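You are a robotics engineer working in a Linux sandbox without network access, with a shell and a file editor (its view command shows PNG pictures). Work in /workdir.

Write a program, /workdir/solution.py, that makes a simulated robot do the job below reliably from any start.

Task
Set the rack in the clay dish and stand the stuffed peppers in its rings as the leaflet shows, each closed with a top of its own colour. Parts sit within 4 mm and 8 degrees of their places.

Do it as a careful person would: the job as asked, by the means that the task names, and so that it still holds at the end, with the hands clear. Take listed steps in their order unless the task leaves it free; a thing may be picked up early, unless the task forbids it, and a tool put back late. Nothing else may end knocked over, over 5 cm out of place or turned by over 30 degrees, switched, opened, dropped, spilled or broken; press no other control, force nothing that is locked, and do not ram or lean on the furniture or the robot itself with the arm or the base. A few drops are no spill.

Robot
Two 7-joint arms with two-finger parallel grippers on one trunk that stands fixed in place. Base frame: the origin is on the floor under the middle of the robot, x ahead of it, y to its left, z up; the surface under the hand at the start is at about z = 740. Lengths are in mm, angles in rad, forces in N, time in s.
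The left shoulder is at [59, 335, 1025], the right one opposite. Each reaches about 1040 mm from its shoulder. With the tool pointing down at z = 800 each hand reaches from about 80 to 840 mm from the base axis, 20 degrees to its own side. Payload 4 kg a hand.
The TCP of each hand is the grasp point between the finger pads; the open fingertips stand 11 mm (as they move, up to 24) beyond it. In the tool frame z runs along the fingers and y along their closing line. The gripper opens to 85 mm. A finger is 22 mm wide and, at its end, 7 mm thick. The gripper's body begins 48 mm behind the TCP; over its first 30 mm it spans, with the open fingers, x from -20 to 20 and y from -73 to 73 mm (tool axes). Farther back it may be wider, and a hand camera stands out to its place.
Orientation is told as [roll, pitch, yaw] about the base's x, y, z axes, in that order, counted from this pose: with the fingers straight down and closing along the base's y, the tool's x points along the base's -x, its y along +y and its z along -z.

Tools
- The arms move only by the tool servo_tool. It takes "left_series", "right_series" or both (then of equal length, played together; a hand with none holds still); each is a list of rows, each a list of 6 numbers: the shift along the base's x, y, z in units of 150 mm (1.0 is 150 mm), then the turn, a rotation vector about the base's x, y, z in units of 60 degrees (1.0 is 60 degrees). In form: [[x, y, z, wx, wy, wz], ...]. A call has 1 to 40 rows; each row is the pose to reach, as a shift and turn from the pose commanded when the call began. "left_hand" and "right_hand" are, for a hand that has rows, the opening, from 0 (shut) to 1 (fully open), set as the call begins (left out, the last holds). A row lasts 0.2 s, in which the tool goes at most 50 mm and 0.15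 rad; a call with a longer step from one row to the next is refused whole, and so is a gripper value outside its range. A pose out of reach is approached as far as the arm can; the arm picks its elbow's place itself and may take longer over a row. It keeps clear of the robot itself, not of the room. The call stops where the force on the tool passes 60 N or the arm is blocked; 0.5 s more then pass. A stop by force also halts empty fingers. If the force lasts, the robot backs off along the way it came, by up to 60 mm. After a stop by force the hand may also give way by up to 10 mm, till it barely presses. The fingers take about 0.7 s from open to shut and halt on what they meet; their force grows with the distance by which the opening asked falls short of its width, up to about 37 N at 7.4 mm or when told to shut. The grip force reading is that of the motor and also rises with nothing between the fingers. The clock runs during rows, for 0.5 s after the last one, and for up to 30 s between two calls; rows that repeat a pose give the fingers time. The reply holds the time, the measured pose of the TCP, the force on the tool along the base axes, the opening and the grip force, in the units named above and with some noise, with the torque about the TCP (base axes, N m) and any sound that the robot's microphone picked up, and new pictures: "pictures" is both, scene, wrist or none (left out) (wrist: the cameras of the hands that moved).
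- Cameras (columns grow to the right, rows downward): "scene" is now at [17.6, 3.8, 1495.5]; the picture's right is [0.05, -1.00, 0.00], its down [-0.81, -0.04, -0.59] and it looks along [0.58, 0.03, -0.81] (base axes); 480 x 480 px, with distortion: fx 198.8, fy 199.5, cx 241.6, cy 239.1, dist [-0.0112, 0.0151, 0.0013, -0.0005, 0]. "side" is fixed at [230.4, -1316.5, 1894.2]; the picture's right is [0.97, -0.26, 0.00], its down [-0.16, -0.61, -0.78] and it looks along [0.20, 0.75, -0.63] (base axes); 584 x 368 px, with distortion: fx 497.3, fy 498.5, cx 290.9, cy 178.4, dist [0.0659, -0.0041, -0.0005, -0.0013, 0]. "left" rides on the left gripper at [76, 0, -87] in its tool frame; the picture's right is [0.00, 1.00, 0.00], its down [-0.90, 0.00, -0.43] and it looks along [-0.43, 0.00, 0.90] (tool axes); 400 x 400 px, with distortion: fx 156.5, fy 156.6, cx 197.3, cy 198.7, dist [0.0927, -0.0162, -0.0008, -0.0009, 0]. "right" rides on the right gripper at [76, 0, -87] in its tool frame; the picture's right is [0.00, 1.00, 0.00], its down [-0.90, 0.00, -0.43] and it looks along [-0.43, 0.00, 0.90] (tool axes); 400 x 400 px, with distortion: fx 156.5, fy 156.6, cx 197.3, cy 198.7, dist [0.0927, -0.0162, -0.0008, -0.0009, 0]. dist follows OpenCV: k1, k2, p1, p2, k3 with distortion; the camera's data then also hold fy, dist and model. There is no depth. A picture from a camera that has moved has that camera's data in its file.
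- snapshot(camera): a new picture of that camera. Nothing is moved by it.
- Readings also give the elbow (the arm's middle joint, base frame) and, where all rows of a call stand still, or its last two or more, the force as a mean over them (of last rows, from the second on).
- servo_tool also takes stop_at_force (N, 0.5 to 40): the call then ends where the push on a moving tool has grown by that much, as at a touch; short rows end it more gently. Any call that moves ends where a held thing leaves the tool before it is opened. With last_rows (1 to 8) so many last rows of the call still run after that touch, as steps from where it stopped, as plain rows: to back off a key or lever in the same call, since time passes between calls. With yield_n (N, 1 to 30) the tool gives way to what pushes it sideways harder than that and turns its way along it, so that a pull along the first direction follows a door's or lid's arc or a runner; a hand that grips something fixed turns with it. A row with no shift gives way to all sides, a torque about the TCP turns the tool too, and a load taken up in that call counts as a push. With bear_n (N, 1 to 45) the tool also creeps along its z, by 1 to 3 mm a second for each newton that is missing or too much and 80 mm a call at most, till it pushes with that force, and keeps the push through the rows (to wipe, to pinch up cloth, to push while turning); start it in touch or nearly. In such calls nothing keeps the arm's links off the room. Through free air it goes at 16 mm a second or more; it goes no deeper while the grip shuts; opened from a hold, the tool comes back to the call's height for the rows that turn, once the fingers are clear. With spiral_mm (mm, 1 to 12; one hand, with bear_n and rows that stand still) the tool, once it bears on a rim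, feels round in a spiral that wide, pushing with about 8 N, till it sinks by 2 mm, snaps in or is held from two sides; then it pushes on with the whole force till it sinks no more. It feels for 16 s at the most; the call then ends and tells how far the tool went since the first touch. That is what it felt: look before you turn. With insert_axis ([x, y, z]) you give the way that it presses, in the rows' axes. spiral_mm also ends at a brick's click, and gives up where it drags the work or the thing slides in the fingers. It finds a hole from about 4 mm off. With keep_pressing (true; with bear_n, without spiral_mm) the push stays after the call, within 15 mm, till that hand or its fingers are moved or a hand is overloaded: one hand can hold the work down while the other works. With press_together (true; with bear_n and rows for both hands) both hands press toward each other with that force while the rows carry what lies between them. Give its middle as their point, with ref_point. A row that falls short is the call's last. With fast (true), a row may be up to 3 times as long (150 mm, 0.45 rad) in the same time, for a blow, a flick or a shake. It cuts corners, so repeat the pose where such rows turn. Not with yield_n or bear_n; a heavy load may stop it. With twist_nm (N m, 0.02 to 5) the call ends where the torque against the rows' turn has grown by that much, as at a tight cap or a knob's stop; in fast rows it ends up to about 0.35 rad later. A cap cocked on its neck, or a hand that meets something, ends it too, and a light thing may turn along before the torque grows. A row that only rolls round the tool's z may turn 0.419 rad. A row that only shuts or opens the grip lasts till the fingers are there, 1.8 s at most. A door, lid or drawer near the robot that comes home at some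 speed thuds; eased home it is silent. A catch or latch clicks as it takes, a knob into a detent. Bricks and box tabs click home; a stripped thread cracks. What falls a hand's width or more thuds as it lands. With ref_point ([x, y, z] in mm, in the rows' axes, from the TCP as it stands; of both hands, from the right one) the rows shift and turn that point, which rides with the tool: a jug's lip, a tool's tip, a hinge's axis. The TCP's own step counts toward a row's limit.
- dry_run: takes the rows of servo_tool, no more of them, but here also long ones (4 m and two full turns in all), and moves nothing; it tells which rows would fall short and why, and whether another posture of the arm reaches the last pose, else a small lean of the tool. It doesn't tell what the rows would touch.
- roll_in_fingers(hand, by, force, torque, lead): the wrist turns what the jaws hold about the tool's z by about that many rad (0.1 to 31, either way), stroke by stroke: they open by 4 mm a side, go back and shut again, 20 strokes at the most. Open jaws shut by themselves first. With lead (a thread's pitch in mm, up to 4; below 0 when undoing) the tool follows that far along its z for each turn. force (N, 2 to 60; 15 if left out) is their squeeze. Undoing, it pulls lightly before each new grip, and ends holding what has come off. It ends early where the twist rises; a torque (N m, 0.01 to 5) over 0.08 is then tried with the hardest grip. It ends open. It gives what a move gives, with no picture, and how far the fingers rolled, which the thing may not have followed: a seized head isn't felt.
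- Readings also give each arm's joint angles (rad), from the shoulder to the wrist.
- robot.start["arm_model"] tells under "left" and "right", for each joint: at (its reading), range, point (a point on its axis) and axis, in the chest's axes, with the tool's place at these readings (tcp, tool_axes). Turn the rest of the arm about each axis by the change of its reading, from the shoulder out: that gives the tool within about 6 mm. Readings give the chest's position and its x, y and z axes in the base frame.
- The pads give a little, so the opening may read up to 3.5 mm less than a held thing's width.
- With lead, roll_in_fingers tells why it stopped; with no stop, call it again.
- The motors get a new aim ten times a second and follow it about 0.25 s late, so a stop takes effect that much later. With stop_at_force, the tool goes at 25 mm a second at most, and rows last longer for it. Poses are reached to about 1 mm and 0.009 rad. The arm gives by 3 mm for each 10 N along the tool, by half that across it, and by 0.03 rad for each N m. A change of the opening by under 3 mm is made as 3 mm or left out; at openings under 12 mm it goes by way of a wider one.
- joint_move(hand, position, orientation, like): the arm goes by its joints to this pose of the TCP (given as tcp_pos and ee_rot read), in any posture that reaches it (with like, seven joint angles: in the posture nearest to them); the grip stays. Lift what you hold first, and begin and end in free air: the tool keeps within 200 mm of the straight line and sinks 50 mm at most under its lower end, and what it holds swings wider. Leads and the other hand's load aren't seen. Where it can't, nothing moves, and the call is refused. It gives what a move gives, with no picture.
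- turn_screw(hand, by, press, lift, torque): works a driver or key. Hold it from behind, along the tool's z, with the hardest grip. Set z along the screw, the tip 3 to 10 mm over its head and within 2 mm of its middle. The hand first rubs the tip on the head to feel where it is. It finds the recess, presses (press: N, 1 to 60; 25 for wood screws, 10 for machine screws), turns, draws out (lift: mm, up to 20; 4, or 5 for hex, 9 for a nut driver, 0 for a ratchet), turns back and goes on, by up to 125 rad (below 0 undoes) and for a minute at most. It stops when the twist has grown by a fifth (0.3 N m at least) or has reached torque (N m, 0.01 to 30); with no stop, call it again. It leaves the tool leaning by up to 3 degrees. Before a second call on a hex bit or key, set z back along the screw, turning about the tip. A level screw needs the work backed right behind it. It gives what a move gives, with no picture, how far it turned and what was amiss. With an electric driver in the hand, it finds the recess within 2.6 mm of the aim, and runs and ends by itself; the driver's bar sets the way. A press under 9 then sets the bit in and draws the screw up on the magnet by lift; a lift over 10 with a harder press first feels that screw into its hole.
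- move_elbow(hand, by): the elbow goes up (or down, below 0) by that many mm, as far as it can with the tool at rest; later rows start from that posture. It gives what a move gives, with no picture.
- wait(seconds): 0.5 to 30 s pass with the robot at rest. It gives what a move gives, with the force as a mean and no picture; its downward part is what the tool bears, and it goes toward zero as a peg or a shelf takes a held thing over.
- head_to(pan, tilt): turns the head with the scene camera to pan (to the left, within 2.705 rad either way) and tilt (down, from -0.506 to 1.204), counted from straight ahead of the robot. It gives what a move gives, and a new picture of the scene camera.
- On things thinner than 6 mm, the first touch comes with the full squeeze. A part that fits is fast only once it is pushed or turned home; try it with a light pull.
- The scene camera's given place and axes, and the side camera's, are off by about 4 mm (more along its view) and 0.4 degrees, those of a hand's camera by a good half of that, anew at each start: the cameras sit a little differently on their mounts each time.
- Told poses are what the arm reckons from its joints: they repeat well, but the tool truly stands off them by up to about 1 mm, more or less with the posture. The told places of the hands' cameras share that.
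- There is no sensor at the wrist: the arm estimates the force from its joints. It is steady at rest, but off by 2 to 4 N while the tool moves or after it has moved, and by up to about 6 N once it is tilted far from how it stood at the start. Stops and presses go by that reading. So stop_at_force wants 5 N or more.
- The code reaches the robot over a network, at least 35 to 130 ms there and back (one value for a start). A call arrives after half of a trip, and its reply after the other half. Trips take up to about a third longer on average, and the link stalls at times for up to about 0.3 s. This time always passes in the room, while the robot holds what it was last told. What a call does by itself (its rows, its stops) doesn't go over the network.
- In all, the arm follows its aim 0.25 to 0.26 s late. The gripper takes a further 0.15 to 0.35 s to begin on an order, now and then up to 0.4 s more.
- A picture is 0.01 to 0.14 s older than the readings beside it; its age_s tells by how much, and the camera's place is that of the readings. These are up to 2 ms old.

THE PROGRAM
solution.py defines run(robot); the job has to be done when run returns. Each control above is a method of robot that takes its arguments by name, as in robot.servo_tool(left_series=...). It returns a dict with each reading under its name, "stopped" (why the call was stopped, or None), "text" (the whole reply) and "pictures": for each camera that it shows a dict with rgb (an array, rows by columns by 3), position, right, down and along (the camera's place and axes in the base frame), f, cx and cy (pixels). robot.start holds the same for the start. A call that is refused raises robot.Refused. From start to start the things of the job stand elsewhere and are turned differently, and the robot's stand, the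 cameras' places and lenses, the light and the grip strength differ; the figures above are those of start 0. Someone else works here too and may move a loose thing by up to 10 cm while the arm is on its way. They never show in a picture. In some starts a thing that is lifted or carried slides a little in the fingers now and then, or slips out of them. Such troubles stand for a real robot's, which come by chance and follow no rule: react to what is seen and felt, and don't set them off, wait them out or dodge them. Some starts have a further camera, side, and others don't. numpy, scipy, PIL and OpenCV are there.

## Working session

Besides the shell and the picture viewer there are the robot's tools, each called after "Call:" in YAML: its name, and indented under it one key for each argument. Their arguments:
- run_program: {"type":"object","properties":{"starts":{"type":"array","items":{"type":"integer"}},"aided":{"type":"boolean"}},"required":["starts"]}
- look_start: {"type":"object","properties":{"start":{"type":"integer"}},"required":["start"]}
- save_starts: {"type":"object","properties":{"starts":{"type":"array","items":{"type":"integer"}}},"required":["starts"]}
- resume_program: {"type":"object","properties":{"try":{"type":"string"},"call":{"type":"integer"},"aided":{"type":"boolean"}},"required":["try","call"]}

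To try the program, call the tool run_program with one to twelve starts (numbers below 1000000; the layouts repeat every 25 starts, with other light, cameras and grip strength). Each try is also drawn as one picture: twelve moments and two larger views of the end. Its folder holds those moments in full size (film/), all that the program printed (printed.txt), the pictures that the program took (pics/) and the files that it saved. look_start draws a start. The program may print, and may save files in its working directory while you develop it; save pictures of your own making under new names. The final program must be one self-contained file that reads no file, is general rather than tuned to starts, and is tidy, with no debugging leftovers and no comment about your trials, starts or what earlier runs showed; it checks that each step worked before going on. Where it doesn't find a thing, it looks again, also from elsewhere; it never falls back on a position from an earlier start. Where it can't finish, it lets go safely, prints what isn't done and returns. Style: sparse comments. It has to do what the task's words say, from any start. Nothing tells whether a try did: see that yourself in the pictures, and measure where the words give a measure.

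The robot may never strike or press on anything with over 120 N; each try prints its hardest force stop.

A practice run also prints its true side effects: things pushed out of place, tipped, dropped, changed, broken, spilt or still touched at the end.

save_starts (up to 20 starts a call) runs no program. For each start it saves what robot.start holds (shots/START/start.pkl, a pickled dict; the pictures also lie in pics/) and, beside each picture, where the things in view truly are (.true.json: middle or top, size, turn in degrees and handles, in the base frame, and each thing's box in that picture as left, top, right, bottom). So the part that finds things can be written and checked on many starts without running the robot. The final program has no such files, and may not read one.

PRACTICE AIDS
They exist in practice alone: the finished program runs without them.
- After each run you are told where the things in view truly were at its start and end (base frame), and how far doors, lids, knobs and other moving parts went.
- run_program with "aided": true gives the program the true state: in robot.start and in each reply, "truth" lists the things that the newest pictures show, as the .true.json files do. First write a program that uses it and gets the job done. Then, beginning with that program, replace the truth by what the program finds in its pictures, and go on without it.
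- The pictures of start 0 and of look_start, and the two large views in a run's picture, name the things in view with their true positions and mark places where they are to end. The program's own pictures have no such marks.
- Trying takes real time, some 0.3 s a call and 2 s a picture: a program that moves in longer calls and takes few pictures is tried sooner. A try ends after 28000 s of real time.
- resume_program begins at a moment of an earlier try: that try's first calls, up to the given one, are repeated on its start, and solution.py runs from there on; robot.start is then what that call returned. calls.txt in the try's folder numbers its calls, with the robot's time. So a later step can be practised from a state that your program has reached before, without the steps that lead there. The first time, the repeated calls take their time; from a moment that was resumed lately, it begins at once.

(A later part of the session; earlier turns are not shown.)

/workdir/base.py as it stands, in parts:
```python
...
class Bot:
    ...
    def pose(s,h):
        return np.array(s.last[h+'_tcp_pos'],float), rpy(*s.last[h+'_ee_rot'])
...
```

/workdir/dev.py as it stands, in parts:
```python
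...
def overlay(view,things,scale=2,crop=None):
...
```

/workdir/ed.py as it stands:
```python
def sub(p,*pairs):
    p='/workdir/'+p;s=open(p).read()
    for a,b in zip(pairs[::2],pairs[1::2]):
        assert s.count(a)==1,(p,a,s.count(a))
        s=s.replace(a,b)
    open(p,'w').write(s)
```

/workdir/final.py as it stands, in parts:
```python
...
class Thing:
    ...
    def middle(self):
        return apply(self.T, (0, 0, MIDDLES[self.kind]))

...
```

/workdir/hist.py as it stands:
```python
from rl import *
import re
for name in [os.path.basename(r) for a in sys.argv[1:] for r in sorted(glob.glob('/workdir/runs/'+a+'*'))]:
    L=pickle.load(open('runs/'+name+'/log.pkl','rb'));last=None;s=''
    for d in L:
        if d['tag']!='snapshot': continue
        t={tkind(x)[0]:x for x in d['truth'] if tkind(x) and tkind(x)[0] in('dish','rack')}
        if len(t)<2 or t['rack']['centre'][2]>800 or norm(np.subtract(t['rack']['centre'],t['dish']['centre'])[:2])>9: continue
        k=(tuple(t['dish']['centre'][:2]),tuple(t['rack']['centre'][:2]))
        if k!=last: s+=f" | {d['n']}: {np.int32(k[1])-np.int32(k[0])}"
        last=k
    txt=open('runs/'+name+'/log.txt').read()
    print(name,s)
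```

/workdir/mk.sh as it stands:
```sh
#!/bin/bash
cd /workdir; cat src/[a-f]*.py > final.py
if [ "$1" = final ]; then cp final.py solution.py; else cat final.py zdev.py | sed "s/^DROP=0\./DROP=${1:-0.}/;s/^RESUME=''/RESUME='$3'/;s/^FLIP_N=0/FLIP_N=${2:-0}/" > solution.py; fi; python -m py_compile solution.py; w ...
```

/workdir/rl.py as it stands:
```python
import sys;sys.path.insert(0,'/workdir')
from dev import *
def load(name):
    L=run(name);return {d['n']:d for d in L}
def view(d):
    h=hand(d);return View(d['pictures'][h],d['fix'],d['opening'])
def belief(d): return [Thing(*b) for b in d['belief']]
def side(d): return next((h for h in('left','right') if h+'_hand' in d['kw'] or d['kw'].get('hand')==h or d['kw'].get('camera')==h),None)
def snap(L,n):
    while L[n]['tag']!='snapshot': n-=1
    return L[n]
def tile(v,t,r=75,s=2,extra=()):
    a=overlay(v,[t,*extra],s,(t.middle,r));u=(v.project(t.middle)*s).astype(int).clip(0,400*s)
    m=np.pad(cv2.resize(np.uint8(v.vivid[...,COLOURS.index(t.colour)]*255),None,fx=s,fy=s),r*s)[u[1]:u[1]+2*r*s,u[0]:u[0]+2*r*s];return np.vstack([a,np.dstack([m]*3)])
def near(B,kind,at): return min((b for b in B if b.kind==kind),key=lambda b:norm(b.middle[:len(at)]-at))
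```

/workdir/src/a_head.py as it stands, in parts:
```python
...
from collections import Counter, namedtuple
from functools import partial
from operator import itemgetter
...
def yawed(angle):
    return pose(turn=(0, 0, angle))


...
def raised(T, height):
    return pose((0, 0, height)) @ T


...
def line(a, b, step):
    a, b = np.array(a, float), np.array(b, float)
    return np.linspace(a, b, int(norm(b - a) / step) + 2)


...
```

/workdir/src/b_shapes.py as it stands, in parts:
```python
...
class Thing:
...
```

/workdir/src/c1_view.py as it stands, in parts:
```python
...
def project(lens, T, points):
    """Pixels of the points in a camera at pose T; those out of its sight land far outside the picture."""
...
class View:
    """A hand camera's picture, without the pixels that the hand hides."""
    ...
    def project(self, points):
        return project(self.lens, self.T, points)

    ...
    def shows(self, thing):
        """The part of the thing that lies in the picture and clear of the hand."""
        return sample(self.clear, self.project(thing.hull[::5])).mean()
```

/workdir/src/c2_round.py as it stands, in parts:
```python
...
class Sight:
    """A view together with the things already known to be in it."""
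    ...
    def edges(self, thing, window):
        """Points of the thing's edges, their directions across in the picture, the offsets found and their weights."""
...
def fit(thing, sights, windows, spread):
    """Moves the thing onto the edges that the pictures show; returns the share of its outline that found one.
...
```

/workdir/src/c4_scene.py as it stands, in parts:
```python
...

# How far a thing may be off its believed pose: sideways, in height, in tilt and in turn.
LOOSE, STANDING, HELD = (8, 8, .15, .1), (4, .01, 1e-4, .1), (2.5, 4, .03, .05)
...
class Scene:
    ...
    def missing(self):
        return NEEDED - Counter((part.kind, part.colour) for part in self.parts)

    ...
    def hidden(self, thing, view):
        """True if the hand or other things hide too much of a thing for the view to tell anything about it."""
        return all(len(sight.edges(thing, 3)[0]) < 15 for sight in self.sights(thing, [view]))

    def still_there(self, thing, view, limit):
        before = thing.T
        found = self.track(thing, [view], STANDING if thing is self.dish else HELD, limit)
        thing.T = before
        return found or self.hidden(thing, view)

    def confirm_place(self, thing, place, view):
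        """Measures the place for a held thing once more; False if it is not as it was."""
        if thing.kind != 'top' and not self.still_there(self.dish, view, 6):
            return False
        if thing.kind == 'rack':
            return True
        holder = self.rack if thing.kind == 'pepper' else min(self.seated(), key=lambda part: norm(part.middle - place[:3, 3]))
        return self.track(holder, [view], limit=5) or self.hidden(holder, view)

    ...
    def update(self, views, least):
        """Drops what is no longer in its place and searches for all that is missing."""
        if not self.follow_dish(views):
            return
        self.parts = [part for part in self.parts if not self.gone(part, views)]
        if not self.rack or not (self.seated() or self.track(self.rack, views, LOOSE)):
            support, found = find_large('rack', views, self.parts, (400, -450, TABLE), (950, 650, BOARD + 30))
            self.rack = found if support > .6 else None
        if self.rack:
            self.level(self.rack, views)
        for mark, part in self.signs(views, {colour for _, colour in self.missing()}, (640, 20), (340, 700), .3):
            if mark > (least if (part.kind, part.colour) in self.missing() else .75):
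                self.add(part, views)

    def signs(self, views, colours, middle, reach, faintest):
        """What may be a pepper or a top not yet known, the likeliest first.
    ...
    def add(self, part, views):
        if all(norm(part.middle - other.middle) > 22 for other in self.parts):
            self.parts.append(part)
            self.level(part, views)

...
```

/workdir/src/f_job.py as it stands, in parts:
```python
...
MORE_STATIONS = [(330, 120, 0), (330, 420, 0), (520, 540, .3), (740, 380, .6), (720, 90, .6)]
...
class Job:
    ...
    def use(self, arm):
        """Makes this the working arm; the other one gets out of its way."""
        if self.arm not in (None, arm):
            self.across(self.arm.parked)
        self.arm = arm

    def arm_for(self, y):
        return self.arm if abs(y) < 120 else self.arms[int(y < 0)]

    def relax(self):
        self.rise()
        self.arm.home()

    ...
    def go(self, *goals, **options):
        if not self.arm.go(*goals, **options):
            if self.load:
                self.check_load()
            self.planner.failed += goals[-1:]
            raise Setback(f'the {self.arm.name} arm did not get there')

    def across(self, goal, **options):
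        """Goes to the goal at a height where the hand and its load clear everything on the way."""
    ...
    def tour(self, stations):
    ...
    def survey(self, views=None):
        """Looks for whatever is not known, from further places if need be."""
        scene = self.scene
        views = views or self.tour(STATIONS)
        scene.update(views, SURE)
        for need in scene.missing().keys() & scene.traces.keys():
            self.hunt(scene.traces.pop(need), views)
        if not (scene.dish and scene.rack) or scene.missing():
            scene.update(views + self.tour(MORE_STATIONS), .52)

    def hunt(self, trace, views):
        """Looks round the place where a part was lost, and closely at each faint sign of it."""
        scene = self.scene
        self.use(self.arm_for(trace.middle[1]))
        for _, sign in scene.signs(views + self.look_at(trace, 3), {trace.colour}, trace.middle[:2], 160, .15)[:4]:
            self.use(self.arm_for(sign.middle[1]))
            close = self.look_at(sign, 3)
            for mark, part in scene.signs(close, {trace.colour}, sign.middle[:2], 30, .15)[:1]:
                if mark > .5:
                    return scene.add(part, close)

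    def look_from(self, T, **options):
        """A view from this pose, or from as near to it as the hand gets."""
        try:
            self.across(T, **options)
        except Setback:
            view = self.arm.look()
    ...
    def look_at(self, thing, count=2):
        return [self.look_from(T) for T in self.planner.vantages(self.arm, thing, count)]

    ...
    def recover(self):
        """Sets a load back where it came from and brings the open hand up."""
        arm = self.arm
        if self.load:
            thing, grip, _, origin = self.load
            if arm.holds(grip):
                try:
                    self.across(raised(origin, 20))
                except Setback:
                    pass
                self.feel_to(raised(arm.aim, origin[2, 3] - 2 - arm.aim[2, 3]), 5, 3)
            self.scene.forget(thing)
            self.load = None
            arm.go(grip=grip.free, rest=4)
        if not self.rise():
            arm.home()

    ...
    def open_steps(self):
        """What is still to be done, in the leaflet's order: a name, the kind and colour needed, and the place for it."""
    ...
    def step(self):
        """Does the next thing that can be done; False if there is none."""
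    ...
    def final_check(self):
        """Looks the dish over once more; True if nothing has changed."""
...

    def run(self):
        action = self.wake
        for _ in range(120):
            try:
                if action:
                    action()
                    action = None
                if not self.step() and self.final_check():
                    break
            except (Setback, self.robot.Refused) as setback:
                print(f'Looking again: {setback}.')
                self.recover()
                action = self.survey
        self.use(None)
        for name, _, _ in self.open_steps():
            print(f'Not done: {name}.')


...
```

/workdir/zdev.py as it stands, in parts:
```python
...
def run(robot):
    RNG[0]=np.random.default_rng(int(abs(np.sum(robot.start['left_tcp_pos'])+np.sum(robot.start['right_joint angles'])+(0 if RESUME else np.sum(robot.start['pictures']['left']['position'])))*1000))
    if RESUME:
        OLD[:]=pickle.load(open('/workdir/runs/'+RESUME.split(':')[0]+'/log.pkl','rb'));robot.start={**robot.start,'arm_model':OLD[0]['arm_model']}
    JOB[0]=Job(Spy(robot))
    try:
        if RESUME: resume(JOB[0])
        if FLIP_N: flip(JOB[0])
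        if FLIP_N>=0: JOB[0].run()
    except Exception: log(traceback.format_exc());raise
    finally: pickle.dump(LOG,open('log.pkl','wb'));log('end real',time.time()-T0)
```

Call:
run_program:
  starts: [31,52,57,129]
  aided: true

```text
start 31: the program ran to its end; ended at 1281 s after 855 calls; force stops 0; side effects: none; picture: runs/026_start31/film.png
truly, at the start (base frame, mm): clay dish middle [650.0, 175.0, 772.0], turned -90.0 degrees; pepper rack middle [733.0, 463.0, 790.0], turned -90.0 degrees; stuffed yellow pepper middle [643.0, -110.0, 782.0], turned -90.0 degrees; yellow pepper top middle [489.0, 259.0, 757.0], turned 78.0 degrees; stuffed red pepper middle [643.0, -25.0, 782.0], turned -53.0 degrees; red pepper top middle [611.0, -269.0, 757.0], turned 166.0 degrees; stuffed red pepper middle [767.0, -219.0, 782.0], turned -98.0 degrees; red pepper top middle [526.0, 545.0, 769.0], turned 80.0 degrees; stuffed green pepper middle [725.0, -25.0, 782.0], turned 21.0 degrees; green pepper top middle [502.0, -144.0, 760.0], turned -55.0 degrees; stuffed green pepper middle [685.0, -202.0, 782.0], turned 100.0 degrees; green pepper top middle [525.0, -230.0, 769.0], turned 93.0 degrees; stuffed green pepper middle [725.0, -110.0, 782.0], turned 95.0 degrees; green pepper top middle [483.0, 397.0, 757.0], turned 169.0 degrees; stuffed green pepper middle [832.0, -129.0, 782.0], turned 142.0 degrees; green pepper top middle [807.0, -25.0, 769.0], turned -132.0 degrees
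truly, at the end (base frame, mm): clay dish middle [650.0, 175.0, 772.0], turned -90.0 degrees; pepper rack middle [651.0, 173.0, 797.0], turned -90.0 degrees; stuffed yellow pepper middle [650.0, 174.0, 789.0], turned 48.0 degrees; yellow pepper top middle [650.0, 175.0, 830.0], turned 81.0 degrees; stuffed red pepper middle [651.0, 243.0, 789.0], turned -99.0 degrees; red pepper top middle [650.0, 106.0, 830.0], turned -105.0 degrees; stuffed red pepper middle [650.0, 105.0, 789.0], turned -127.0 degrees; red pepper top middle [650.0, 243.0, 830.0], turned 108.0 degrees; stuffed green pepper middle [591.0, 208.0, 789.0], turned -43.0 degrees; green pepper top middle [709.0, 209.0, 830.0], turned 67.0 degrees; stuffed green pepper middle [710.0, 209.0, 789.0], turned 48.0 degrees; green pepper top middle [710.0, 140.0, 830.0], turned 33.0 degrees; stuffed green pepper middle [591.0, 139.0, 789.0], turned 85.0 degrees; green pepper top middle [592.0, 210.0, 830.0], turned 153.0 degrees; stuffed green pepper middle [710.0, 139.0, 789.0], turned 145.0 degrees; green pepper top middle [591.0, 141.0, 830.0], turned 180.0 degrees
Looking again: the wire rack is not in the fingers.
Looking again: the yellow pepper is not in the fingers.
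Looking again: the red pepper is not in the fingers.
Looking again: the red pepper is not in the fingers.
Looking again: the red pepper is not in the fingers.
Looking again: the red top is not in the fingers.
Looking again: the green top is not in the fingers.

start 52: the program ran to its end; ended at 1097 s after 663 calls; force stops 0; side effects: none; picture: runs/026_start52/film.png
truly, at the start (base frame, mm): clay dish middle [650.0, 75.0, 772.0], turned -90.0 degrees; pepper rack middle [733.0, 363.0, 790.0], turned -90.0 degrees; stuffed yellow pepper middle [643.0, -210.0, 782.0], turned -90.0 degrees; yellow pepper top middle [557.0, 266.0, 769.0], turned 81.0 degrees; stuffed red pepper middle [654.0, -96.0, 782.0], turned -94.0 degrees; red pepper top middle [597.0, -380.0, 757.0], turned 96.0 degrees; stuffed red pepper middle [769.0, -332.0, 782.0], turned -1.0 degrees; red pepper top middle [502.0, 348.0, 762.0], turned 68.0 degrees; stuffed green pepper middle [725.0, -125.0, 782.0], turned 21.0 degrees; green pepper top middle [502.0, -278.0, 760.0], turned -46.0 degrees; stuffed green pepper middle [685.0, -329.0, 782.0], turned -170.0 degrees; green pepper top middle [475.0, -188.0, 757.0], turned -21.0 degrees; stuffed green pepper middle [705.0, -239.0, 782.0], turned 1.0 degrees; green pepper top middle [505.0, 471.0, 763.0], turned 87.0 degrees; stuffed green pepper middle [831.0, -217.0, 782.0], turned -16.0 degrees; green pepper top middle [792.0, -80.0, 769.0], turned -7.0 degrees
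truly, at the end (base frame, mm): clay dish middle [650.0, 75.0, 772.0], turned -90.0 degrees; pepper rack middle [648.0, 73.0, 797.0], turned -90.0 degrees; stuffed yellow pepper middle [649.0, 73.0, 789.0], turned -119.0 degrees; yellow pepper top middle [649.0, 74.0, 830.0], turned 113.0 degrees; stuffed red pepper middle [649.0, 5.0, 789.0], turned 62.0 degrees; red pepper top middle [651.0, 5.0, 830.0], turned 67.0 degrees; stuffed red pepper middle [649.0, 142.0, 789.0], turned 118.0 degrees; red pepper top middle [649.0, 141.0, 830.0], turned -44.0 degrees; stuffed green pepper middle [591.0, 107.0, 789.0], turned 10.0 degrees; green pepper top middle [709.0, 39.0, 830.0], turned 99.0 degrees; stuffed green pepper middle [707.0, 106.0, 789.0], turned 173.0 degrees; green pepper top middle [591.0, 41.0, 830.0], turned 85.0 degrees; stuffed green pepper middle [590.0, 39.0, 789.0], turned 84.0 degrees; green pepper top middle [706.0, 107.0, 830.0], turned 155.0 degrees; stuffed green pepper middle [708.0, 39.0, 789.0], turned -6.0 degrees; green pepper top middle [590.0, 108.0, 830.0], turned 73.0 degrees
Looking again: the red pepper is not in the fingers.
Looking again: the place for the red pepper is not as it was.
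Looking again: the place for the red pepper is not as it was.
Looking again: the green pepper is not in the fingers.
Looking again: the green pepper is not in the fingers.

start 57: the program ran to its end; ended at 1223 s after 834 calls; force stops 0; side effects: none; picture: runs/026_start57/film.png
truly, at the start (base frame, mm): clay dish middle [650.0, 75.0, 772.0], turned -90.0 degrees; pepper rack middle [782.0, 409.0, 784.0], turned -179.0 degrees; stuffed yellow pepper middle [643.0, -210.0, 782.0], turned -90.0 degrees; yellow pepper top middle [535.0, 333.0, 769.0], turned -54.0 degrees; stuffed red pepper middle [643.0, -125.0, 782.0], turned -53.0 degrees; red pepper top middle [532.0, -354.0, 763.0], turned 168.0 degrees; stuffed red pepper middle [719.0, -326.0, 782.0], turned -89.0 degrees; red pepper top middle [469.0, 245.0, 757.0], turned 15.0 degrees; stuffed green pepper middle [821.0, -326.0, 782.0], turned 5.0 degrees; green pepper top middle [481.0, -60.0, 757.0], turned -63.0 degrees; stuffed green pepper middle [643.0, -295.0, 782.0], turned 58.0 degrees; green pepper top middle [488.0, -249.0, 757.0], turned 37.0 degrees; stuffed green pepper middle [725.0, -210.0, 782.0], turned 95.0 degrees; green pepper top middle [491.0, 447.0, 757.0], turned -161.0 degrees; stuffed green pepper middle [839.0, -253.0, 782.0], turned -123.0 degrees; green pepper top middle [813.0, -153.0, 769.0], turned -31.0 degrees
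truly, at the end (base frame, mm): clay dish middle [650.0, 75.0, 772.0], turned -90.0 degrees; pepper rack middle [649.0, 76.0, 797.0], turned 91.0 degrees; stuffed yellow pepper middle [650.0, 76.0, 789.0], turned -123.0 degrees; yellow pepper top middle [648.0, 75.0, 830.0], turned -162.0 degrees; stuffed red pepper middle [649.0, 9.0, 789.0], turned -135.0 degrees; red pepper top middle [649.0, 7.0, 830.0], turned -84.0 degrees; stuffed red pepper middle [649.0, 145.0, 789.0], turned 43.0 degrees; red pepper top middle [649.0, 145.0, 830.0], turned 74.0 degrees; stuffed green pepper middle [708.0, 110.0, 789.0], turned 41.0 degrees; green pepper top middle [588.0, 110.0, 830.0], turned -120.0 degrees; stuffed green pepper middle [591.0, 41.0, 789.0], turned 26.0 degrees; green pepper top middle [706.0, 41.0, 830.0], turned -32.0 degrees; stuffed green pepper middle [590.0, 110.0, 789.0], turned 118.0 degrees; green pepper top middle [707.0, 110.0, 830.0], turned 85.0 degrees; stuffed green pepper middle [708.0, 42.0, 789.0], turned -123.0 degrees; green pepper top middle [589.0, 40.0, 830.0], turned -11.0 degrees
Looking again: the wire rack is not in the fingers.
Looking again: the wire rack is not in the fingers.
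Looking again: the wire rack is not in the fingers.
Looking again: the red pepper is not in the fingers.
Looking again: the red pepper is not in the fingers.
Looking again: the red pepper is not in the fingers.

start 129: the program ran to its end; ended at 1031 s after 658 calls; force stops 0; side effects: none; picture: runs/026_start129/film.png
truly, at the start (base frame, mm): clay dish middle [651.0, 60.0, 772.0], turned -174.0 degrees; pepper rack middle [733.0, 313.0, 790.0], turned -90.0 degrees; stuffed yellow pepper middle [643.0, -260.0, 782.0], turned -90.0 degrees; yellow pepper top middle [471.0, 164.0, 757.0], turned 2.0 degrees; stuffed red pepper middle [643.0, -175.0, 782.0], turned -53.0 degrees; red pepper top middle [498.0, -392.0, 760.0], turned 69.0 degrees; stuffed red pepper middle [685.0, -358.0, 782.0], turned -143.0 degrees; red pepper top middle [553.0, 366.0, 769.0], turned -27.0 degrees; stuffed green pepper middle [725.0, -175.0, 782.0], turned 21.0 degrees; green pepper top middle [531.0, -182.0, 769.0], turned 96.0 degrees; stuffed green pepper middle [807.0, -381.0, 782.0], turned -126.0 degrees; green pepper top middle [468.0, -311.0, 757.0], turned -147.0 degrees; stuffed green pepper middle [725.0, -260.0, 782.0], turned 95.0 degrees; green pepper top middle [475.0, 261.0, 757.0], turned -51.0 degrees; stuffed green pepper middle [827.0, -291.0, 782.0], turned 168.0 degrees; green pepper top middle [807.0, -175.0, 769.0], turned -132.0 degrees
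truly, at the end (base frame, mm): clay dish middle [651.0, 60.0, 772.0], turned -174.0 degrees; pepper rack middle [653.0, 60.0, 797.0], turned -173.0 degrees; stuffed yellow pepper middle [653.0, 61.0, 789.0], turned -109.0 degrees; yellow pepper top middle [652.0, 60.0, 830.0], turned 89.0 degrees; stuffed red pepper middle [721.0, 68.0, 789.0], turned -4.0 degrees; red pepper top middle [584.0, 53.0, 830.0], turned -114.0 degrees; stuffed red pepper middle [586.0, 53.0, 789.0], turned -121.0 degrees; red pepper top middle [721.0, 67.0, 830.0], turned -125.0 degrees; stuffed green pepper middle [694.0, 4.0, 789.0], turned 42.0 degrees; green pepper top middle [612.0, 115.0, 830.0], turned 94.0 degrees; stuffed green pepper middle [626.0, -2.0, 789.0], turned -34.0 degrees; green pepper top middle [692.0, 4.0, 830.0], turned -35.0 degrees; stuffed green pepper middle [679.0, 123.0, 789.0], turned 178.0 degrees; green pepper top middle [678.0, 123.0, 830.0], turned -155.0 degrees; stuffed green pepper middle [612.0, 115.0, 789.0], turned -130.0 degrees; green pepper top middle [625.0, -3.0, 830.0], turned -105.0 degrees
Looking again: the green pepper is not in the fingers.
Looking again: the green pepper is not in the fingers.
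```

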